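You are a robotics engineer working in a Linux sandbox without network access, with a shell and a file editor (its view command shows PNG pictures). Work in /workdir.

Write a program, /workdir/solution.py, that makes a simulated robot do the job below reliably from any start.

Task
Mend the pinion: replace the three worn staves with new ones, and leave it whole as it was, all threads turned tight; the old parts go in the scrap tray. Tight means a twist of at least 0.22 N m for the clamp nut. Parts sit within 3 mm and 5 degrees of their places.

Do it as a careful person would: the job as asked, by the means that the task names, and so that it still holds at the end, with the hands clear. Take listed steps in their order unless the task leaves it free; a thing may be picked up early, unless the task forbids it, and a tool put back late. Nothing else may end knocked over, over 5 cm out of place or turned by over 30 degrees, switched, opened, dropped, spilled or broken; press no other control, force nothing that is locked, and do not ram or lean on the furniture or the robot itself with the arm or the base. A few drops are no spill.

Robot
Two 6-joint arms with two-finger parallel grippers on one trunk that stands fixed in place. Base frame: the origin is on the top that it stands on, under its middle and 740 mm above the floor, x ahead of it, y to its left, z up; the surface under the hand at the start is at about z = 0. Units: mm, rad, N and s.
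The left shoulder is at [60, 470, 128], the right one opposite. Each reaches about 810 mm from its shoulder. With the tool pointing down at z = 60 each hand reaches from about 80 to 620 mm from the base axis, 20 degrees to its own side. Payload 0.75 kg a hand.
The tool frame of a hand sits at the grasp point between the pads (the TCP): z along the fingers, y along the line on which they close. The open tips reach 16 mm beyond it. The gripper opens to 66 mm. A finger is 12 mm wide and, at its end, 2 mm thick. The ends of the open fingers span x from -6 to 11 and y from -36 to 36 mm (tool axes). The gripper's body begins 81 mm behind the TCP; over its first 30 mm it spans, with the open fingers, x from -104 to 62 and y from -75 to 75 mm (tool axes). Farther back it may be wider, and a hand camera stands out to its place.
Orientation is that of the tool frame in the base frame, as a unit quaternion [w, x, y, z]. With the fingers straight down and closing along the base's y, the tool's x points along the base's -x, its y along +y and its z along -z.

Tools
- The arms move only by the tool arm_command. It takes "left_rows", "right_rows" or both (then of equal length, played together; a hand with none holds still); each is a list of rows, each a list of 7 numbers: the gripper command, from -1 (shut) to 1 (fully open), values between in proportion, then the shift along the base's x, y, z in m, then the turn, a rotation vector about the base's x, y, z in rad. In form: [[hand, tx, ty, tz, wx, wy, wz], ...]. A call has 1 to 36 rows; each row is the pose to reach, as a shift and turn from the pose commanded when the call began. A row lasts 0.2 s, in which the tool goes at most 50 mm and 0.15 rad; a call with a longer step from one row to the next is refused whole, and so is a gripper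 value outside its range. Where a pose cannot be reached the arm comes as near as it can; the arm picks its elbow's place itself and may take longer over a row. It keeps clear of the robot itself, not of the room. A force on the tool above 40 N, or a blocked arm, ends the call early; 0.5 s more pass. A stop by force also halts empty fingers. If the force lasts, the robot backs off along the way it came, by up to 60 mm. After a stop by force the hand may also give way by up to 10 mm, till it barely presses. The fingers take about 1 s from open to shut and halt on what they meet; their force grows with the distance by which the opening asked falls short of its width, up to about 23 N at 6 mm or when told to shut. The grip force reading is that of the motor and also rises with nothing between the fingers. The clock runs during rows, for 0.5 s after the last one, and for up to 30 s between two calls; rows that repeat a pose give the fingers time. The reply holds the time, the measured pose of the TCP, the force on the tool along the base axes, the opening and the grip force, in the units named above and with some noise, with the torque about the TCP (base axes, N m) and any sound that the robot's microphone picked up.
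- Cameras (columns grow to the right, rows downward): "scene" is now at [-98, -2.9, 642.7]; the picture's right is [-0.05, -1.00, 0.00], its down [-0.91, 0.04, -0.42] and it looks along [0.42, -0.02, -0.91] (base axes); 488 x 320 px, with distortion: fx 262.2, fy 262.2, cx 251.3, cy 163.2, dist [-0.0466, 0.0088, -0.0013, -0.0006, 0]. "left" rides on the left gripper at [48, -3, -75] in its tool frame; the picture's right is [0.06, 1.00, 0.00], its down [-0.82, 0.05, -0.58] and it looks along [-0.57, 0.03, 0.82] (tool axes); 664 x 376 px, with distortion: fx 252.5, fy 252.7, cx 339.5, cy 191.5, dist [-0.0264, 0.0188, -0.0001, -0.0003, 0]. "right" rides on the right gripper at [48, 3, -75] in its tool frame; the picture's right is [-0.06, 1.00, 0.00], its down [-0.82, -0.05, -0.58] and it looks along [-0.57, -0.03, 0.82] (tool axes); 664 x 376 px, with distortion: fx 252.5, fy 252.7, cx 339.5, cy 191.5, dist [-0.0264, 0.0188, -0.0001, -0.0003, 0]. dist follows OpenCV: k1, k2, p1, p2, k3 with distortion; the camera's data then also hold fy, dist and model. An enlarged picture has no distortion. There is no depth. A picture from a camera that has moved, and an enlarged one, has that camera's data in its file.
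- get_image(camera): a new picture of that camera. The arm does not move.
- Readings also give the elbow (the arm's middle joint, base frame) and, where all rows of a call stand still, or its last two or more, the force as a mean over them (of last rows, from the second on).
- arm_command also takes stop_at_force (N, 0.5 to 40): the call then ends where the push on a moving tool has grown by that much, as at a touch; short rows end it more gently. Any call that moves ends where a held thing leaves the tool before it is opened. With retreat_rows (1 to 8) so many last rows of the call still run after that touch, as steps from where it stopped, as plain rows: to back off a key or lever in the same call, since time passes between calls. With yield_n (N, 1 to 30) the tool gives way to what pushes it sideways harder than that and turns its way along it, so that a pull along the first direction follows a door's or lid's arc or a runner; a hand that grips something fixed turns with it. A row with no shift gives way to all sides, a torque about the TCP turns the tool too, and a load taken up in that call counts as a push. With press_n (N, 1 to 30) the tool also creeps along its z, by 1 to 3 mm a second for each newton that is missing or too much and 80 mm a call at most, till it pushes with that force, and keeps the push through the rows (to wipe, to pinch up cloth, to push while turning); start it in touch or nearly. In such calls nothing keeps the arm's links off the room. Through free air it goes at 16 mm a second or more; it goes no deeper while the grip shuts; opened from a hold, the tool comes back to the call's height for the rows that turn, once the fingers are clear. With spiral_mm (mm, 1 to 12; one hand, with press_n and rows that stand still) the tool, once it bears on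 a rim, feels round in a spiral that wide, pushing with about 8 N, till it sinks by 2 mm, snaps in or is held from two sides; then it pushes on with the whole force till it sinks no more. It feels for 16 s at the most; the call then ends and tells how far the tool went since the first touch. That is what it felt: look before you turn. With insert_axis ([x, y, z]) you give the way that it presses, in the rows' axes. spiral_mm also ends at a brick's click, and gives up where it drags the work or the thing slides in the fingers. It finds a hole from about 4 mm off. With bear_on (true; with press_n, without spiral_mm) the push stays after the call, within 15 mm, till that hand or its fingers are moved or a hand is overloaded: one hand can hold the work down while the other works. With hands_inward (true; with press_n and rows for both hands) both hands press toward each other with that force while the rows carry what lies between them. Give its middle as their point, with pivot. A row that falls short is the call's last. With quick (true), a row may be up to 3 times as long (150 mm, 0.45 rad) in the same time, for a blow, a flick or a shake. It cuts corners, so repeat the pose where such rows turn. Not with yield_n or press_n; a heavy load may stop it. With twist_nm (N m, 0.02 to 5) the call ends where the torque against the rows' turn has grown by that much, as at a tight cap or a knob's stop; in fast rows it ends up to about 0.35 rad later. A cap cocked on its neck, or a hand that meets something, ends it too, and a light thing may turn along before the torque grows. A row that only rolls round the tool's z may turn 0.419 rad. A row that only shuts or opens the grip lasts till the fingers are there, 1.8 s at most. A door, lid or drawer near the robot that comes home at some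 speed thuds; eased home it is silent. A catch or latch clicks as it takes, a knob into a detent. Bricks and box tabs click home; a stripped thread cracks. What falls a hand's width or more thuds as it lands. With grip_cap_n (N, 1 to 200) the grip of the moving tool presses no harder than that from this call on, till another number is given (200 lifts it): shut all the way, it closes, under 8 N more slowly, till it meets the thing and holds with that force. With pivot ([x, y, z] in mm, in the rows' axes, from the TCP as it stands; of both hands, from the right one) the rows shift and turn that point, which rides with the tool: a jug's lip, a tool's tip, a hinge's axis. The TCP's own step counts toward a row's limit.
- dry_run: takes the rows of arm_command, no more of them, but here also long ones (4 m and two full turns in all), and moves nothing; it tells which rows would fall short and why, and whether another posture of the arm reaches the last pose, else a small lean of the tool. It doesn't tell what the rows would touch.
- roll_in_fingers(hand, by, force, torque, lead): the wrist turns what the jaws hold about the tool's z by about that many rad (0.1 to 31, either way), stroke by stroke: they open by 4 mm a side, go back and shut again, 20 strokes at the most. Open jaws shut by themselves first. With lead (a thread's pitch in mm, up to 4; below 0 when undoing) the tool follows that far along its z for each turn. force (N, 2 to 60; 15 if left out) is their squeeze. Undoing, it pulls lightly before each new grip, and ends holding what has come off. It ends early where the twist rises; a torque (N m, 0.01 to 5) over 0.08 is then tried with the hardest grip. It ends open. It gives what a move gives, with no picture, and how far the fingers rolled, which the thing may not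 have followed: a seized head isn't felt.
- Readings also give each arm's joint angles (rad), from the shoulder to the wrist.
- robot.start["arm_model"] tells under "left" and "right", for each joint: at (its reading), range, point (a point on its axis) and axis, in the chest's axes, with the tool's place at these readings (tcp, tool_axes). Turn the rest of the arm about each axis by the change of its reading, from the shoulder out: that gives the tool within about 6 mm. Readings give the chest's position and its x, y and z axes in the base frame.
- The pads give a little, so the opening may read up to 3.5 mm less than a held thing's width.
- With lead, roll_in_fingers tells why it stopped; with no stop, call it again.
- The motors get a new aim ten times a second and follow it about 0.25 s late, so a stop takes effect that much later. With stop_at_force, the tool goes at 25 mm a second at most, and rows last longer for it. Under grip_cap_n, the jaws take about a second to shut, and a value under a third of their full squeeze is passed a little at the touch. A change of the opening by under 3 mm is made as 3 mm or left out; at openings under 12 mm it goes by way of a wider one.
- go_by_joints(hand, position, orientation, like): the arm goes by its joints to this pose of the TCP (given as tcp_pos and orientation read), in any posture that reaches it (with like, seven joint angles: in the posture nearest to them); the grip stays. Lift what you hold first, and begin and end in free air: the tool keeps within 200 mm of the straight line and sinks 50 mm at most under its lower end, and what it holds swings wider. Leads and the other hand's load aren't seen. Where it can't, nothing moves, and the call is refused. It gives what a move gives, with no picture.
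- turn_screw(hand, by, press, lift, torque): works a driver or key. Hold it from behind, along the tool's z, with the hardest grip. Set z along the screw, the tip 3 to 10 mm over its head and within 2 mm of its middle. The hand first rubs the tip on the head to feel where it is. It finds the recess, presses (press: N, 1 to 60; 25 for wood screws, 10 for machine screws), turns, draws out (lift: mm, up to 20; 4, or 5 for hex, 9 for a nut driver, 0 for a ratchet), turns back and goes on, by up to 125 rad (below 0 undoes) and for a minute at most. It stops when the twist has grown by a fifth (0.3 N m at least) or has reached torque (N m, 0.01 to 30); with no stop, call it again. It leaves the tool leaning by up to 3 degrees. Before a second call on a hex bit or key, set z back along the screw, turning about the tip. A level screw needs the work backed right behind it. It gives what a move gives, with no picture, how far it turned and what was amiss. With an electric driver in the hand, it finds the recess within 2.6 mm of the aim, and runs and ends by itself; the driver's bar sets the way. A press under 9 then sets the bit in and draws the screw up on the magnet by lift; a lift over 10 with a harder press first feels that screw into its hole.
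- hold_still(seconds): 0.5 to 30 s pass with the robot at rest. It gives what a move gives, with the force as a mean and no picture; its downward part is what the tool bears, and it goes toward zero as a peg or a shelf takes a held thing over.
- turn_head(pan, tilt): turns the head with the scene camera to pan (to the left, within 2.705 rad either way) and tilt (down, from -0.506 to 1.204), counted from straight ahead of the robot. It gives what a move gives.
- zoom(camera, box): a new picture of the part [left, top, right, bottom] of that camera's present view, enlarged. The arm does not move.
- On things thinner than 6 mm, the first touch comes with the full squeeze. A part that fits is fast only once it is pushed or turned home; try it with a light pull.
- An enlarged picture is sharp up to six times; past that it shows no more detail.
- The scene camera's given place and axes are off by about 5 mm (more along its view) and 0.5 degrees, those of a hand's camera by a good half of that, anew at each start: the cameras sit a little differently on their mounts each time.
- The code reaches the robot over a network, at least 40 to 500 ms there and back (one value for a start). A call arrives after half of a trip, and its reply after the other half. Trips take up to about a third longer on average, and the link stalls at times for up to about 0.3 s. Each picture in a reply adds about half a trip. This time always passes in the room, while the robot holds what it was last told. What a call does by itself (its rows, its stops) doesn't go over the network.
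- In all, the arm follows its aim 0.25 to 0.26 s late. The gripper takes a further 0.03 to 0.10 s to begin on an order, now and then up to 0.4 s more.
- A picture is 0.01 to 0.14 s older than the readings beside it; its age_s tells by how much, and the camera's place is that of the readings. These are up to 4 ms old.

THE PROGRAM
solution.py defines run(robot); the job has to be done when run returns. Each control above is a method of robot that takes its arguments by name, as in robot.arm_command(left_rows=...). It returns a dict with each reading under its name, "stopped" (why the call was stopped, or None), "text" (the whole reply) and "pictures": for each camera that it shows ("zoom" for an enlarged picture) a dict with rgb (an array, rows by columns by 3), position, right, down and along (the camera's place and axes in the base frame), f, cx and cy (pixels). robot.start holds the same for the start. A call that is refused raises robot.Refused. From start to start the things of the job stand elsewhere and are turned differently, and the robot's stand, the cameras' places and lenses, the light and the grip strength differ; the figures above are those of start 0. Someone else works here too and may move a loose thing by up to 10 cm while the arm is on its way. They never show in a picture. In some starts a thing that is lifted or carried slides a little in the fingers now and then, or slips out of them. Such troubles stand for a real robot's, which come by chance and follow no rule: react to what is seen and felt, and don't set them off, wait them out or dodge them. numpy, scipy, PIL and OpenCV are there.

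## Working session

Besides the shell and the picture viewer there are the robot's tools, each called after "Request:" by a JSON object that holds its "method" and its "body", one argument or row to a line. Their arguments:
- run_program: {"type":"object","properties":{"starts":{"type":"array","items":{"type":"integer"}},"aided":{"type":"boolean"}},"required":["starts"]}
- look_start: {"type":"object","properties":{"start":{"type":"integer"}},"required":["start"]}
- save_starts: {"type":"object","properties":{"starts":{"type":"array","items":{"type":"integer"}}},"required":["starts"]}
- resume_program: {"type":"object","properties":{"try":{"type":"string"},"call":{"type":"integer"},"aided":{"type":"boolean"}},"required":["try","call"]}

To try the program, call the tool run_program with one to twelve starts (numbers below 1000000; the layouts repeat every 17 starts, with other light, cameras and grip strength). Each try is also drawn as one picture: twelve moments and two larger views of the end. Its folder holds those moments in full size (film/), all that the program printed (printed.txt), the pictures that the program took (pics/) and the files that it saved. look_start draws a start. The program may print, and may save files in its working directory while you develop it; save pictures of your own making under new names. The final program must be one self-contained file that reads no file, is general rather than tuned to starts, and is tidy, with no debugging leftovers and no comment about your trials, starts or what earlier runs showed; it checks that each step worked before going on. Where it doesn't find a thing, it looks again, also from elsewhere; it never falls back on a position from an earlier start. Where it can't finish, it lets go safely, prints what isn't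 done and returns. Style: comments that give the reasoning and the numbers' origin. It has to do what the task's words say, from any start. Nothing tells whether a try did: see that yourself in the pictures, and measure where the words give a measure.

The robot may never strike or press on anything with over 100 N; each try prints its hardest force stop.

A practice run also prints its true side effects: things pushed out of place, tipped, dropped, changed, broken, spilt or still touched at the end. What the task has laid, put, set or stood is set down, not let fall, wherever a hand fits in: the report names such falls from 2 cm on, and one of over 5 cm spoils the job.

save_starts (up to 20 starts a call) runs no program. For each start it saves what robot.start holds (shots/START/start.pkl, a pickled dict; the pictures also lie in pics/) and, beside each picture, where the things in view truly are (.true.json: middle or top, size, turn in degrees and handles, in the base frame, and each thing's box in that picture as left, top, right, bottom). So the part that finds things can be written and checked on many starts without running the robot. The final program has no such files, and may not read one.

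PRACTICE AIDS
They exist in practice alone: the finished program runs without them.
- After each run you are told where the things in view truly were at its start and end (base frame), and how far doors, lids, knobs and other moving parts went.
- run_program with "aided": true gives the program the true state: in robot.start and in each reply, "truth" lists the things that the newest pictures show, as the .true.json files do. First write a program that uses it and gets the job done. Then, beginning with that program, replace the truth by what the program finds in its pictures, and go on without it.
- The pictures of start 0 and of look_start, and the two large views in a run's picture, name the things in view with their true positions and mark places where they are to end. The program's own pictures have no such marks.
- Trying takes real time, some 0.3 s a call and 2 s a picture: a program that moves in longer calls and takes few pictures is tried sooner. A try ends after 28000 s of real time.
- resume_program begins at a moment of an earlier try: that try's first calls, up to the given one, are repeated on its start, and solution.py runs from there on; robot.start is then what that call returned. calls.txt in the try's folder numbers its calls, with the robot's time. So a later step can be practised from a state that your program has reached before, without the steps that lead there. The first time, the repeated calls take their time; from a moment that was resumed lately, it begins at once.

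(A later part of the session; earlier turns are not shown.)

```bash
cd /workdir; for s in 1 3; do echo "=== $s"; grep -E '!!|==|STOPPED|TEXT|jiggle' runs/026_start$s/say.txt | cut -c1-170; grep CAL runs/026_start$s/say.txt | cut -c1-30 | tr '\n' ' '; echo; grep -oE '\.place \([0-9]\) [a-z_]+' runs/026_start$s/say.txt | sort | uniq -c | tr '\n' ';'; done; echo;  sed -n '/== nut_off/,/== disc_off/p' runs/026_start3/say.txt | cut -c1-140 | grep -v fingers
```

```text
=== 1
[28 64s] == nut_off real 51
[120 313s] == disc_off real 247
[144 368s] == _g real 298
[146 373s] == scrap 2 real 302
[167 429s] == scrap 4 real 340
[186 476s] == scrap 7 real 379
[206 529s] == renew 2 real 424
[232 586s] == renew 4 real 472
[255 636s] == renew 7 real 512
[281 696s] == disc_on real 561
[309 765s] == nut_on real 612
[328 811s]   r.jiggle 1.00 (1) onto_stud pos [242.2  -8.  184.2] lag [-0.7 -1.1  3.2] w 53.30 tz 0.02 
[404 1009s] == tighten real 782
[11 14s] CAL left 0.02 [ 1.24  [13 19s] CAL left 0.39 [ 0.95  [15 26s] CAL left 0.42 [ 0.76  [17 31s] CAL left 0.45 [ 0.84  [20 41s] CAL right 0.02 [ 0.11 [22 46s] CAL right 0.06 [ 0.   [24 53s] CAL right 0.42 [ 0.03 [26 58s] CAL right 0.38 [ 0.09 
      1 .place (1) come_down;      2 .place (1) set_down;      1 .place (1) stand_fork;      1 .place (2) come_down;      1 .place (2) disc_on;      1 .place (2) stand_fork;      2 .place (3) stand_fork;      2 .place (3) take;      6 .place (4) come_down;      1 .place (4) disc_on;      7 .place (4) stand_fork;      4 .place (4) take;      1 .place (5) renew;      1 .place (6) onto_stud;      2 .place (6) renew;=== 3
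[28 62s] == nut_off real 50
[133 339s] == disc_off real 279
[156 391s] == _g real 321
[158 396s] == scrap 2 real 324
[179 452s] == scrap 4 real 366
[196 497s] == scrap 7 real 408
[214 548s] == renew 2 real 452
[238 600s] == renew 4 real 496
[262 651s] == renew 7 real 537
[285 706s] == disc_on real 583
[292 727s] !! Mishap the fingers shut to 0 mm, not to 41 seize<disc_on
[321 790s] == nut_on real 650
[332 820s]   l.jiggle 1.00 (1) onto_stud pos [204.8  41.7 186.7] lag [-0.3 -0.6  2.6] w 53.10 tz 0.05 
[414 1030s] == tighten real 817
[11 13s] CAL right 0.02 [-1.62 [13 18s] CAL right 0.21 [-1.48 [15 25s] CAL right 0.35 [-1.59 [17 31s] CAL right 0.36 [-1.38 [20 41s] CAL left 0.01 [-0.29  [22 46s] CAL left 0.17 [-0.56  [24 53s] CAL left 0.28 [-0.43  [26 58s] CAL left 0.46 [ 0.17  
      4 .place (1) come_down;      1 .place (1) onto_stud;      2 .place (1) set_down;      4 .place (1) stand_fork;      1 .place (1) take;      1 .place (2) disc_on;      3 .place (2) stand_fork;      2 .place (2) take;      3 .place (3) come_down;      1 .place (3) renew;      3 .place (4) come_down;      1 .place (4) disc_on;      6 .place (4) stand_fork;      3 .place (4) take;      1 .place (5) renew;      1 .place (6) renew;
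[28 62s] == nut_off real 50
[28 62s] CHECKPOINT nut_off
[29 62s] SPOT [239. 339.   0.]
[30 68s]   l.travel (1) look_down pos [207.1  41.4 219. ] lag [-1.1  3.5  1.4] w 65.90 tz 0.03 
[31 68s] FIT see_nut<find_nut [203.77  40.96 150.66] moved [ 0.37  0.21 -1.34] [-1.   -0.13 89.68] share 0.69 n 221
[32 72s]   l.travel (1) come_down pos [203.9  41.5 207.2] lag [-0.2  1.2  1.5] w 65.90 tz 0.04 
[36 79s]   l.place (4) come_down pos [205.2  41.3 204.9] lag [0.5 0.4 0.5] w 65.90 tz 0.02 
[37 82s]   l.lower (1) come_down pos [202.6  39.3 174.7] lag [-1.5 -1.  -1. ] w 65.90 tz 0.04 
[39 87s]   l.roll 2.53 (1) spin pos [205.1  40.8 175. ] lag [ 1.1  0.4 -0.6] w 33.90 tz 0.06 
[41 93s]   l.roll -3.69 (1) stand_fork pos [204.3  38.9 176.2] lag [ 0.3 -1.5  0.6] w 65.90 tz -0.05 
[43 97s]   l.place (2) stand_fork pos [203.5  41.3 176.1] lag [ 0.1  0.3 -0. ] w 65.90 tz -0.02 
[45 103s]   l.roll 3.69 (1) spin pos [203.5  42.2 176. ] lag [ 0.   1.1 -0.1] w 34.20 tz -0.01 
[47 109s]   l.roll -3.69 (1) stand_fork pos [203.6  41.6 177.2] lag [0.2 0.6 1.1] w 65.90 tz 0.05 
[49 115s]   l.roll 3.69 (1) spin pos [204.5  42.2 176.7] lag [1.  1.1 0.6] w 34.20 tz -0.10 
[51 121s]   l.roll -3.69 (1) stand_fork pos [204.3  41.7 177.3] lag [0.9 0.8 1.2] w 65.90 tz -0.01 
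[53 126s]   l.roll 3.69 (1) spin pos [204.4  41.8 177.2] lag [0.9 0.6 1.1] w 34.20 tz -0.02 
[55 132s]   l.roll -3.69 (1) stand_fork pos [203.9  41.4 176.8] lag [0.5 0.5 0.7] w 65.90 tz -0.02 
[59 140s]   l.place (4) stand_fork pos [203.2  38.6 179.1] lag [-0.  -0.8  0.3] w 65.90 tz -0.02 
[61 146s]   l.roll 3.69 (1) spin pos [204.2  39.6 179. ] lag [0.9 0.2 0.2] w 33.90 tz -0.05 
[63 152s]   l.roll -3.69 (1) stand_fork pos [204.   39.6 179.1] lag [0.8 0.3 0.2] w 65.90 tz 0.06 
[65 158s]   l.roll 3.69 (1) spin pos [204.8  39.5 179.8] lag [1.5 0.1 1. ] w 34.20 tz -0.12 
[67 164s]   l.roll -3.69 (1) stand_fork pos [204.   39.6 178.7] lag [ 0.7  0.3 -0.1] w 65.90 tz 0.05 
[69 170s]   l.roll 3.69 (1) spin pos [205.2  39.6 179.3] lag [1.8 0.2 0.5] w 34.20 tz -0.10 
[71 176s]   l.roll -3.69 (1) stand_fork pos [204.   39.7 179.7] lag [0.7 0.4 0.9] w 65.90 tz 0.09 
[73 182s]   l.roll 3.69 (1) spin pos [204.6  40.  180.1] lag [1.3 0.6 1.3] w 34.20 tz -0.10 
[75 188s]   l.roll -3.69 (1) stand_fork pos [203.8  39.1 180. ] lag [ 0.6 -0.3  1.2] w 65.90 tz -0.02 
[77 192s]   l.place (2) stand_fork pos [203.9  41.4 181.2] lag [ 0.3  0.4 -0.1] w 65.90 tz -0.01 
[79 198s]   l.roll 3.69 (1) spin pos [204.6  41.9 181. ] lag [ 0.8  0.8 -0.2] w 33.90 tz -0.03 
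[81 204s]   l.roll -3.69 (1) stand_fork pos [203.1  40.8 181. ] lag [-0.6 -0.2 -0.3] w 65.90 tz 0.03 
[83 210s]   l.roll 3.69 (1) spin pos [202.9  41.9 181.6] lag [-0.9  0.8  0.4] w 34.20 tz -0.08 
[85 218s]   l.travel (1) look_down pos [206.7  37.3 222. ] lag [-1.9 -0.7 -1.5] w 65.90 tz 0.02 
[86 218s] FIT see_nut<find_nut [203.89  40.98 159.44] moved [0.12 0.03 1.56] [-0.5  -0.77 21.68] share 0.74 n 242
[87 221s]   l.travel (1) come_down pos [202.3  38.7 208.9] lag [-1.9 -1.6 -1.6] w 65.90 tz 0.01 
[90 227s]   l.place (3) come_down pos [203.8  41.2 208.9] lag [-0.2  0.3  0.2] w 65.90 tz 0.03 
[91 230s]   l.lower (1) come_down pos [203.7  40.7 181.5] lag [-0.5  0.4  1.1] w 65.90 tz -0.05 
[94 240s]   l.twist 2.54 (2) comes_along pos [203.6  40.6 182.4] lag [-0.4 -1.1  1.9] w 53.10 tz -0.08 
[95 242s]   l.lift 7.43 (1) comes_along pos [203.6  40.7 182.6] lag [-0.4 -0.9 -5.2] w 53.10 tz 0.05 
[96 244s]   l.lift -5.22 (1) comes_along pos [203.7  40.6 182.6] lag [-0.4 -1.1 -0. ] w 53.10 tz -0.02 
[98 251s]   l.travel (1) look_down pos [209.4  38.4 225.7] lag [0.7 0.3 0.7] w 65.90 tz 0.00 
[99 251s] FIT see_nut<find_nut [203.76  41.13 160.33] moved [-0.13  0.15  0.88] [ -1.04   0.87 167.23] share 0.65 n 217
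[100 256s]   l.travel (1) come_down pos [202.9  39.2 211.6] lag [-0.7 -1.2  0.2] w 65.90 tz -0.01 
[103 262s]   l.place (3) come_down pos [204.1  40.8 209.3] lag [ 0.2  0.1 -0. ] w 65.90 tz -0.01 
[104 265s]   l.lower (1) come_down pos [203.8  40.5 183.1] lag [0.2 0.  1.8] w 65.90 tz 0.00 
[107 276s]   l.twist 3.15 (2) comes_along pos [203.7  40.9 183.9] lag [-0.2 -1.   2.6] w 53.10 tz -0.02 
[108 278s]   l.lift 8.06 (1) comes_along pos [203.8  40.8 184.1] lag [-0.1 -1.  -5.2] w 53.10 tz -0.01 
[109 280s]   l.lift -5.25 (1) comes_along pos [203.8  40.8 184. ] lag [-0.1 -1.  -0.1] w 53.10 tz 0.02 
[111 288s]   l.travel (1) look_down pos [208.6  38.6 226.1] lag [0.  0.3 0.2] w 65.90 tz 0.00 
[112 288s] FIT see_nut<find_nut [203.74  40.86 161.2 ] moved [-0.02 -0.27  0.87] [ -1.14   0.78 167.28] share 0.70 n 234
[113 292s]   l.travel (1) come_down pos [203.9  40.  212.8] lag [ 0.3 -0.2  0.6] w 65.90 tz -0.07 
[114 294s]   l.place (1) come_down pos [203.8  40.4 210.9] lag [0. 0. 0.] w 65.90 tz 0.01 
[115 297s]   l.lower (1) come_down pos [204.2  38.9 182.9] lag [ 0.6 -1.2  0.7] w 65.90 tz -0.02 
[118 308s]   l.twist 3.14 (2) comes_along pos [203.8  42.4 183.3] lag [-0.1  0.8  1.1] w 53.10 tz -0.03 
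[119 310s]   l.lift 6.58 (1) comes_along pos [204.4  40.1 193.7] lag [ 0.5 -1.4  4.9] w 53.10 tz -0.02 
[120 312s]   l.lift 25 (1) nut_off pos [203.8  42.6 213.8] lag [-0.1  1.   0. ] w 53.10 tz -0.03 
[121 318s]   l.travel (1) set_down pos [241.9 340.3  54. ] lag [0.5 1.1 1.9] w 53.10 tz -0.05 
[122 320s]   l.place (1) set_down pos [240.  340.   52.8] lag [0. 0. 0.] w 53.10 tz 0.05 
[123 322s]   l.lower (1) set_down pos [241.4 339.1  32.2] lag [ 0.1 -0.1  0.1] w 53.10 tz 0.01 
[131 335s]   l.touch 30 (8) set_down pos [243.8 337.5  20. ] lag [ 2.5 -1.7  1.1] w 53.10 tz -0.08 True
[133 339s]   l.lift 40 (1) set_down pos [242.5 337.7  59.1] lag [ 0.2 -0.6  1.4] w 65.90 tz 0.04 
[133 339s] == disc_off real 279
```

View /workdir/runs/026_start3/film.png

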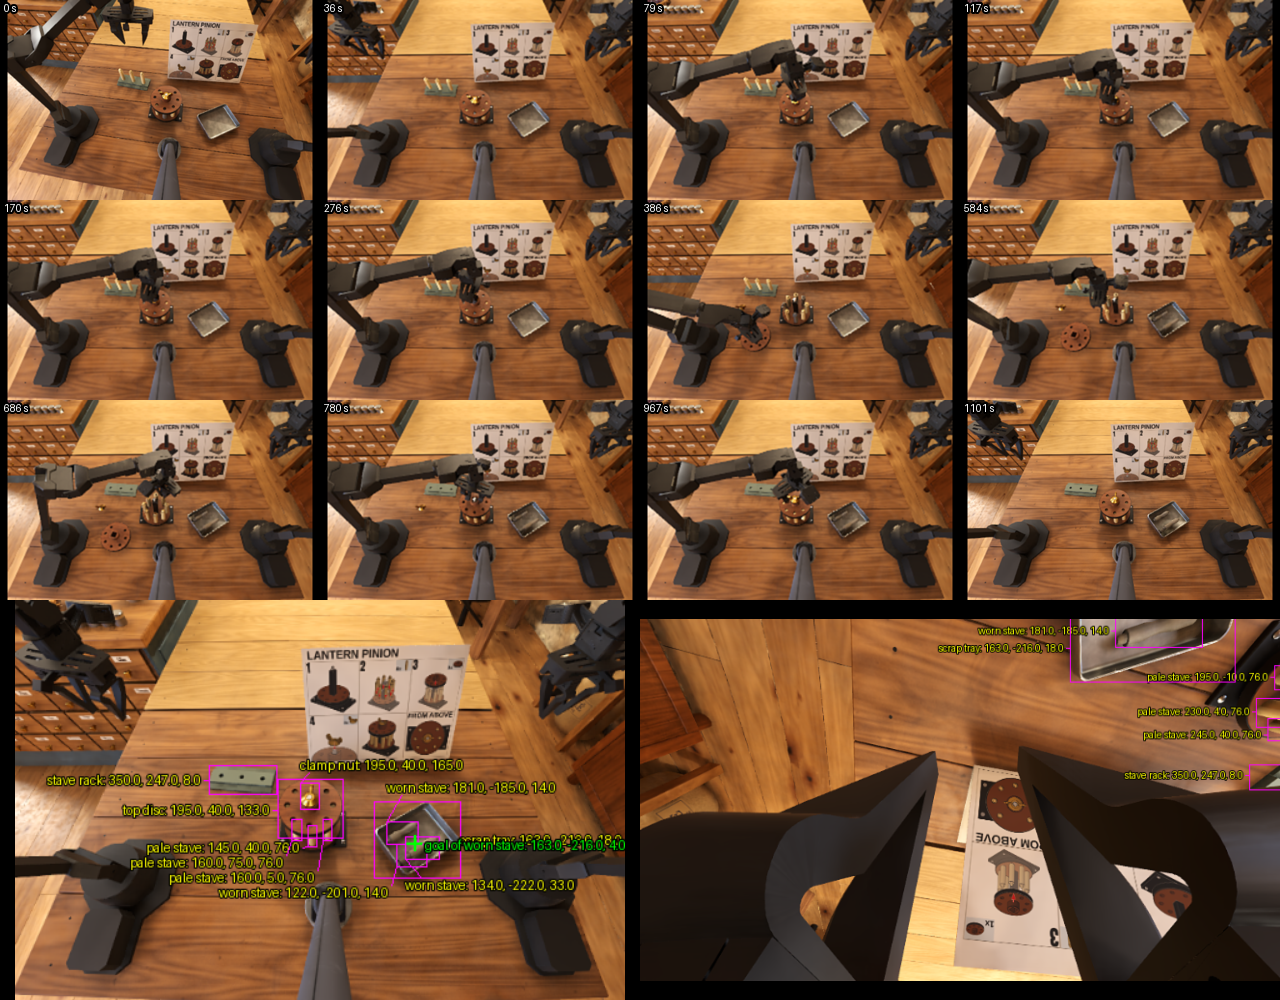

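```bash
cd /workdir; ls; ls dev dev/src; wc -l dev/src/*.py
```

```text
dev
mont.py
pics
runs
shots
solution.py
start0
dev:
a1.py
a2.py
a3.py
a4.py
a5.py
a6.py
a7.py
build.py
debug.py
e1.py
e2.py
e3.py
e4.py
e5.py
lib0.py
lib1.py
m1.py
poses.pkl
sol.py
src
src_022
t1.py
t2.py
t3.py
t4.py
t5.py
vis0.py
vw.py
x1.py
x2.py
x3.py
x4.py
x5.py
x6.py
x7.py
x8.py
y1.py
y2.py
y3.py
y4.py

dev/src:
00_head.py
10_view.py
20_parts.py
25_room.py
30_arm.py
40_bench.py
50_clamp.py
60_staves.py
70_job.py
   82 dev/src/00_head.py
  335 dev/src/10_view.py
  119 dev/src/20_parts.py
   53 dev/src/25_room.py
  370 dev/src/30_arm.py
  152 dev/src/40_bench.py
  234 dev/src/50_clamp.py
  171 dev/src/60_staves.py
   58 dev/src/70_job.py
 1574 total
```

```bash
cd /workdir; cat dev/src/00_head.py dev/src/10_view.py
```

```text
"""Mend the lantern pinion: nut off, top disc off, three worn staves out, three new ones in, disc and nut back.

Units are mm and rad, in the base frame. The arms read their pose some degrees wrong and stick in their joints, so
each arm is first calibrated against the top disc's holes, and each fit is made from a close look with a hand camera.
"""
import copy

import cv2
import numpy as np
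from scipy import ndimage
from scipy.optimize import least_squares
from scipy.spatial import ConvexHull
from scipy.spatial.transform import Rotation

X, Y, Z = np.eye(3)
DOWN = np.diag([-1.0, 1.0, -1.0])       # the tool's axes with the fingers straight down


class Trouble(Exception):
    """A step that could not be made to work; its text says why."""


class Mishap(Trouble):
    """One try at a step went wrong; the step may be tried again."""


def unit(v):
    v = np.asarray(v, float)
    return v / np.maximum(np.linalg.norm(v, axis=-1, keepdims=True), 1e-12)


def turn(rotvec):
    return Rotation.from_rotvec(rotvec).as_matrix()


def rotvec(matrix):
    return Rotation.from_matrix(matrix).as_rotvec()


def heading(angle):
    return np.array([np.cos(angle), np.sin(angle), 0.0])


def bearing(v):
    return np.arctan2(v[1], v[0])


def wrap(angle, period=2 * np.pi):
    return (angle + period / 2) % period - period / 2


def at_height(point, z):
    return np.array([point[0], point[1], z], float)


def gap(a, b):
    """Distance between two points, seen from above."""
    return np.hypot(a[0] - b[0], a[1] - b[1])


def hand_axes(side, lean=0.0):
    """Tool axes with the camera's side (tool x) toward the bearing `side`, the wrist leaning that way by `lean`."""
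    return turn(Z * (side + np.pi)) @ turn(-Y * lean) @ DOWN


def with_point_at(place, rot, point):
    """The tool's pose with axes `rot` that brings `point` (tool frame) to `place`."""
    return place - rot @ point, rot


def yaw_of(rot):
    return bearing(rot[:, 0])


def tilt_of(rot):
    return np.arccos(np.clip(rot[2, 2], -1, 1))


def upright(axis):
    """The least rotation that turns `axis` into the vertical."""
    cross = np.cross(unit(axis), Z)
    return turn(unit(cross) * np.arctan2(np.linalg.norm(cross), unit(axis)[2]))


# ---------------------------------------------------------------------------------------------------------------
# Pictures, and fitting outlines to them

RED = np.array([1.0, 0.0, 0.0])         # wood against iron, holes and fingers differs most in red
ANY = np.zeros(3)                       # for edges whose colours depend on the light or on what lies behind
ORIGIN, LEVEL = np.zeros(3), np.eye(3)
SEEN = 0.5                              # the share of an outline that must show: 0.7 or more does, by chance under 0.4


class View:
    """A picture with its camera's place `eye` and axes `rot` (columns: right, down, along)."""

    def __init__(self, picture):
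        self.rgb = picture['rgb'].astype(np.float32)
        self.soft = cv2.GaussianBlur(self.rgb, (0, 0), 0.8) + 8    # the 8 keeps grain in the dark from counting
        self.eye = np.array(picture['position'], float)
        self.rot = Rotation.from_matrix(np.array([picture[k] for k in ('right', 'down', 'along')]).T).as_matrix()
        self.focal = np.array([picture['f'], picture.get('fy', picture['f'])], float)
        self.centre = np.array([picture['cx'], picture['cy']], float)
        self.dist = np.array(picture.get('dist', np.zeros(5)), float)
        self.clear = np.ones(self.rgb.shape[:2], np.float32)       # 0 where something known is in the way
        self.clear[:3] = self.clear[-3:] = self.clear[:, :3] = self.clear[:, -3:] = 0

    def placed(self, eye, rot):
        view = copy.copy(self)
        view.eye, view.rot = eye, rot
        return view

    def pixels(self, points):
        p = (np.asarray(points, float) - self.eye) @ self.rot
        depth = np.maximum(p[..., 2], 1e-3)
        x, y = p[..., 0] / depth, p[..., 1] / depth
        k1, k2, p1, p2, k3 = self.dist
        r = np.minimum(x * x + y * y, 4.0)      # the lens formula only holds within the picture
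        g = 1 + k1 * r + k2 * r * r + k3 * r ** 3
        bent = [x * g + 2 * p1 * x * y + p2 * (r + 2 * x * x), y * g + p1 * (r + 2 * y * y) + 2 * p2 * x * y]
        return np.stack(bent, -1) * self.focal + self.centre

    def ray(self, pixel):
        lens = np.array([[self.focal[0], 0, self.centre[0]], [0, self.focal[1], self.centre[1]], [0, 0, 1]])
        x, y = cv2.undistortPoints(np.array([[pixel]], float), lens, self.dist)[0, 0]
        return unit(self.rot @ [x, y, 1.0])

    def on_level(self, pixel, z):
        ray = self.ray(pixel)
        return self.eye + ray * (z - self.eye[2]) / ray[2]

    def scale(self, point):
        """Pixels to the mm at that point."""
        return self.focal[0] / ((point - self.eye) @ self.rot[:, 2])

    def box(self, point, zoom):
        """The part of this picture to ask for, to have it enlarged about a point."""
        size = np.array(self.rgb.shape[1::-1])
        half = np.round(size / zoom / 2)
        middle = np.clip(np.round(self.pixels(point)), half, size - half)
        return [int(v) for v in (*(middle - half), *(middle + half))]

    def hide(self, points, margin=0.0):
        """Mark the convex body with these corners, grown by `margin` pixels, as in the way."""
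        hull = cv2.convexHull(np.clip(self.pixels(points), -2e4, 2e4).astype(np.int32))
        cv2.fillConvexPoly(self.clear, hull, 0)
        if margin >= 1:
            cv2.polylines(self.clear, [hull], True, 0, int(2 * margin))

    def colours(self, points):
        """The colours at those of the points that are in sight."""
        uv = self.pixels(points)
        return sample(self.soft, uv)[sample(self.clear, uv) > 0.5]


def sample(image, uv):
    """Bilinear look-up at the pixels uv[..., (column, row)]."""
    rows, columns = image.shape[:2]
    u, v = np.clip(uv[..., 0], 0, columns - 1.001), np.clip(uv[..., 1], 0, rows - 1.001)
    i, j = v.astype(int), u.astype(int)
    a, b = v - i, u - j
    if image.ndim == 3:
        a, b = a[..., None], b[..., None]
    return (1 - a) * ((1 - b) * image[i, j] + b * image[i, j + 1]) + \
        a * ((1 - b) * image[i + 1, j] + b * image[i + 1, j + 1])


# An outline is an array with a row for each edge point: its place, the edge's direction, the direction across the
# edge, and the colour that fades in that direction (zero where any change of colour is to count).

def outline(points, along, across, colour):
    points = np.asarray(points, float)
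    parts = [np.broadcast_to(part, points.shape) for part in (points, along, across, colour)]
    return np.stack(parts, 1)


def line_edge(a, b, across, colour, count):
    a, b = np.array(a, float), np.array(b, float)
    return outline(a + (b - a) * ((np.arange(count) + 0.5) / count)[:, None], unit(b - a), across, colour)


def arc_edge(centre, radius, colour, count, middle=0.0, span=2 * np.pi):
    """A level arc about the bearing `middle`; the colour fades outward."""
    angle = middle + span * ((np.arange(count) + 0.5) / count - 0.5)
    out = np.stack([np.cos(angle), np.sin(angle), 0 * angle], 1)
    return outline(np.array(centre, float) + radius * out, np.cross(Z, out), out, colour)


def side_edges(foot, radius, low, high, eye, colour, count):
    """The two lines that bound an upright cylinder as seen from `eye`."""
    toward, spread = bearing(eye - foot), np.arccos(min(radius / max(gap(eye, foot), 1e-6), 1.0))
    outs = heading(toward + spread), heading(toward - spread)
    return np.vstack([line_edge(at_height(foot + radius * o, low), at_height(foot + radius * o, high), o, colour, count)
                      for o in outs])


def behind_posts(points, eye, posts):
    """Which points are hidden from `eye` by upright cylinders (foot, radius, low, high)."""
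    hidden = np.zeros(len(points), bool)
    ray = eye - points
    flat = np.maximum(np.sum(ray[:, :2] ** 2, 1), 1e-9)
    for foot, radius, low, high in posts:
        nearest = np.sum((foot - points)[:, :2] * ray[:, :2], 1) / flat
        miss = np.sum((points + nearest[:, None] * ray - foot)[:, :2] ** 2, 1)
        half = np.sqrt(np.maximum(radius ** 2 - miss, 0) / flat)
        first, last = np.maximum(nearest - half, 0), np.minimum(nearest + half, 1)
        heights = points[:, 2:] + ray[:, 2:] * np.stack([first, last], 1)
        hidden |= (last > first) & (heights.max(1) > low) & (heights.min(1) < high)
    return hidden


class Solid:
    """A convex body given by its corners, with an edge point for every 1.5 mm."""

    def __init__(self, corners):
        hull = ConvexHull(corners)
        self.planes, edges, faces = np.unique(hull.equations.round(6), axis=0), [], []
        for i, neighbours in enumerate(hull.neighbors):
            for j in neighbours[neighbours > i]:
                a, b = hull.points[np.intersect1d(hull.simplices[i], hull.simplices[j])]
                normals = hull.equations[[i, j], :3]
                if normals[0] @ normals[1] < 0.999:
                    edges.append(line_edge(a, b, normals.sum(0), ANY, int(np.ceil(np.linalg.norm(b - a) / 1.5))))
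                    faces += [normals] * len(edges[-1])
        self.edges, self.faces = np.vstack(edges), np.array(faces)

    def shown(self, eye):
        """Its silhouette and those creases that face the eye."""
        facing = np.sum(self.faces * (eye - self.edges[:, :1]), 2) > 0
        sharp = np.sum(self.faces[:, 0] * self.faces[:, 1], 1) < 0.85
        return self.edges[facing.any(1) & (sharp | ~facing.all(1))]

    def hides(self, points, eye):
        height = points @ self.planes[:, :3].T + self.planes[:, 3] + 0.2      # 0.2 spares its own edges
        rate = (eye - points) @ self.planes[:, :3].T + 1e-9
        crossing = -height / rate
        return np.where(rate < 0, crossing, 0).max(1).clip(0) < np.where(rate > 0, crossing, 1).min(1)


def in_picture(view, edges):
    """The pixels of an outline, and the unit steps across it."""
    uv = view.pixels(edges[:, 0])
    along = view.pixels(edges[:, 0] + 0.05 * edges[:, 1]) - uv
    across = unit(np.stack([along[:, 1], -along[:, 0]], 1))
    facing = np.sum((view.pixels(edges[:, 0] + 0.05 * edges[:, 2]) - uv) * across, 1)
    return uv, across * np.where(facing < 0, -1, 1)[:, None]


def contrast(inner, outer, level, colour):
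    """How much the colour changes from inner to outer, as a share of `level`."""
    change = (inner - outer) / level
    return np.where(np.any(colour != 0, -1), np.sum(change * colour, -1), np.sqrt(np.mean(change ** 2, -1)))


def nearest_edges(view, uv, across, colour, reach):
    """For each point, how far across the outline the picture's edge lies, and how strong it is."""
    steps = np.arange(-reach - 1.5, reach + 1.6, 0.5)
    strip = sample(view.soft, uv[:, None] + steps[:, None] * across[:, None])
    slope = contrast(strip[:, :-2], strip[:, 2:], strip.mean(1, keepdims=True), colour[:, None])
    steps = steps[1:-1]
    k = np.argmax((slope * np.exp(-0.5 * (steps / reach) ** 2))[:, 1:-1], 1) + 1
    before, peak, after = (slope[np.arange(len(k)), k + i] for i in (-1, 0, 1))
    between = np.clip(0.5 * (before - after) / np.minimum(before - 2 * peak + after, -1e-9), -1, 1)
    return steps[k] + 0.5 * between, np.where(np.abs(between) < 1, peak, 0)


class Fit:
    """The pose (`pos`, `rot`) of a thing, fitted so that its outline lies on the edges in a view.

    shape(eye) gives the outline in the thing's own frame as seen from `eye`, and which of its points are hidden.
    `doubt` is how far the first guess may be off (three shifts, three turns), and `reach` how far edges are sought.
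    Afterwards `share` is the part of the outline in sight that found its edge, and `count` the number of its points.
    """

    def __init__(self, view, shape, pos, rot, doubt, reach):
        doubt = np.array(doubt, float)
        self.pos, self.rot = pos, rot
        # Pixels within which an edge counts as met: the outlines are only true to some 0.3 mm.
        near = max(0.9, 0.3 * view.scale(self.pos))
        for stage in (1.0, 0.6, 0.35, 0.2, 0.0, 0.0):
            width = max(2 * near, stage * reach * view.scale(self.pos))
            rows, offsets, found = self.measure(view, shape, width)
            rows = rows * doubt
            away = np.r_[self.pos - pos, rotvec(self.rot @ rot.T)] / doubt
            step = np.zeros(6)
            for narrow in (2, 3, 4, 6):     # ever less weight for edges that belong to something else
                # Edges are good to 0.15 px, but neighbours err alike, so each is counted as 0.5 px.
                weights = found / (1 + ((offsets - rows @ step) * narrow / width) ** 2) ** 2 / 0.5 ** 2
                normal = (rows.T * weights) @ rows + np.eye(6)
                step = np.linalg.solve(normal, (rows.T * weights) @ offsets - away)
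            self.pos, self.rot = self.pos + (step * doubt)[:3], turn((step * doubt)[3:]) @ self.rot
        self.count = int(np.sum(found & (np.abs(offsets - rows @ step) < near)))
        self.share = self.count / max(len(found), 1)

    def measure(self, view, shape, reach):
        edges = posed(view, shape, self.pos, self.rot)
        edges = edges[sample(view.clear, view.pixels(edges[:, 0])) > 0.5]
        uv, across = in_picture(view, edges)
        offsets, strength = nearest_edges(view, uv, across, edges[:, 3], reach)
        by_shift = np.stack([np.sum((view.pixels(edges[:, 0] + 0.01 * a) - uv) * across, 1) / 0.01
                             for a in (X, Y, Z)], 1)
        rows = np.hstack([by_shift, np.cross(edges[:, 0] - self.pos, by_shift)])
        return rows, offsets, strength > 0.02


def posed(view, shape, pos, rot):
    """The unhidden part of a shape's outline, in the view's frame."""
    edges, hidden = shape(rot.T @ (view.eye - pos))
    edges = edges[~hidden].copy()
    edges[:, :3] = edges[:, :3] @ rot.T
    edges[:, 0] += pos
    return edges


def about(shape, point):
    """The same shape, told about another of its points."""
    def moved(eye):
        edges, hidden = shape(eye + point)
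        return edges - [point, ORIGIN, ORIGIN, ORIGIN], hidden
    return moved


def edge_maps(view, colour, slack):
    """For 16 directions, how well an edge across which `colour` fades that way shows within `slack` pixels."""
    logs = np.log(view.soft)
    by_u, by_v = (cv2.Sobel(logs, -1, *order, scale=-1 / 4) for order in ((1, 0), (0, 1)))
    if colour.any():
        by_u, by_v = by_u @ colour.astype(np.float32), by_v @ colour.astype(np.float32)
    slopes = [np.float32(np.cos(a)) * by_u + np.float32(np.sin(a)) * by_v for a in np.arange(16) * np.pi / 8]
    if not colour.any():
        slopes = [np.sqrt(np.mean(slope ** 2, 2)) for slope in slopes[:8]] * 2
    spot = cv2.getStructuringElement(cv2.MORPH_ELLIPSE, (2 * int(slack) + 1,) * 2)
    # Capped, so that a few very sharp edges can't outvote many faint ones.
    maps = [np.clip(slopes[i] - 1.5 * np.abs(slopes[i - 4]), 0, 0.12) * view.clear for i in range(16)]
    return np.array([cv2.GaussianBlur(cv2.dilate(m, spot), (0, 0), slack / 2) for m in maps])


def locate(view, shape, pos, rot, doubt, reach, angles=(0.0,), axis=Z, across=(X, Y)):
    """The best Fit of a shape that lies up to `reach` mm `across` from `pos`, turned about `axis` by one of `angles`."""
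    step = max(1.5, reach / 16)
    steps = np.arange(-int(reach / step), int(reach / step) + 1) * step
    shifts = steps[:, None, None] * across[0] + steps[:, None] * across[1]
    maps, scores = {}, []
    for angle in angles:
        edges = posed(view, shape, pos, turn(angle * axis) @ rot)
        edges = edges[::1 + len(edges) // 150]
        way = np.round(bearing(in_picture(view, edges)[1].T) * 8 / np.pi).astype(int) % 16
        uv = np.clip(view.pixels(edges[:, 0] + shifts[:, :, None]) + 0.5, 0, np.array(view.clear.shape[::-1]) - 1)
        uv, score = uv.astype(int), 0
        for colour in set(map(tuple, edges[:, 3])):
            if colour not in maps:
                maps[colour] = edge_maps(view, np.array(colour), max(1.0, 0.7 * step * view.scale(pos)))
            own = np.all(edges[:, 3] == colour, 1)
            score = score + maps[colour][way[own], uv[:, :, own, 1], uv[:, :, own, 0]].sum(2) / len(edges)
        scores.append(score)
    scores = np.array(scores)
    peaks = sorted(map(tuple, np.argwhere(scores == ndimage.maximum_filter(scores, 3))), key=lambda p: -scores[p])
    return max((Fit(view, shape, pos + shifts[i, j], turn(angles[k] * axis) @ rot, doubt, 1.5 * step)
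                for k, i, j in peaks[:6]), key=lambda fit: fit.count)


class Plan:
    """A view redrawn as a map of the level `z` around `middle`, `half` mm each way, `step` mm to the cell."""

    def __init__(self, view, middle, half, z, step=2.0):
        self.step = step
        x, y = (middle[i] + np.arange(-half[i], half[i] + step / 2, step) for i in (0, 1))
        self.points = np.stack(np.broadcast_arrays(x[:, None], y, float(z)), -1)
        uv = view.pixels(self.points)
        self.known = sample(view.clear, uv) > 0.5
        self.logs = np.log(sample(view.soft, uv)).astype(np.float32)

    def unlike_wood(self):
        """0 for the bench, rising to 1 for what is grey or green. Red over green doesn't change in a shadow."""
        redness = self.logs[..., 0] - self.logs[..., 1]
        wood = np.percentile(redness[self.known], 65)       # most of any view is bench, and that is the reddest
        return np.clip((wood - redness - 0.05) / 0.25, 0, 1)

    def dark_spots(self):
        """Up to 1 for what is under 22 mm across and darker than all around it."""
        red = self.logs[..., 0]
        return np.clip((ndimage.grey_closing(red, int(22 / self.step)) - red) / 0.3, 0, 1)

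    def leave_out(self, point, radius):
        self.known &= np.linalg.norm((self.points - point)[..., :2], axis=-1) > radius

    def match(self, feature, stamp, size, angles, count=1):
        """The best places for a stamp, as (score, place, angle).

        stamp(x, y) is above 0 on the thing and below 0 around it; the score is the feature's mean on it less 1.5
        times that around it, so that a corner of something larger scores low. Unknown cells count a little against.
        """
        cells = np.arange(-int(size / self.step), int(size / self.step) + 1) * self.step
        known = self.known.astype(np.float32)
        scores = []
        for angle in angles:
            c, s = np.cos(angle), np.sin(angle)
            pattern = stamp(c * cells[:, None] + s * cells, c * cells - s * cells[:, None])
            means = []
            for part, unknown in ((pattern > 0, 0.0), (pattern < 0, 0.6)):
                kernel = (part / part.sum()).astype(np.float32)
                total, share = (cv2.filter2D(image, -1, kernel, borderType=cv2.BORDER_CONSTANT)
                                for image in (feature.astype(np.float32) * known, known))
                means.append((total + 0.1 * unknown) / (share + 0.1))
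            scores.append(means[0] - 1.5 * means[1])
        best, which = np.max(scores, 0), np.argmax(scores, 0)
        peaks = np.argwhere(best == ndimage.maximum_filter(best, int(size / self.step)))
        peaks = sorted(map(tuple, peaks), key=lambda cell: -best[cell])[:count]
        return [(best[cell], self.points[cell], angles[which[cell]]) for cell in peaks]


def block(length, width, border):
    """The stamp of an oblong thing."""
    def stamp(x, y):
        outside = np.maximum(np.abs(x) - length / 2, np.abs(y) - width / 2)
        return (outside < 0) * 1.0 - ((outside > 2) & (outside < border))
    return stamp
```

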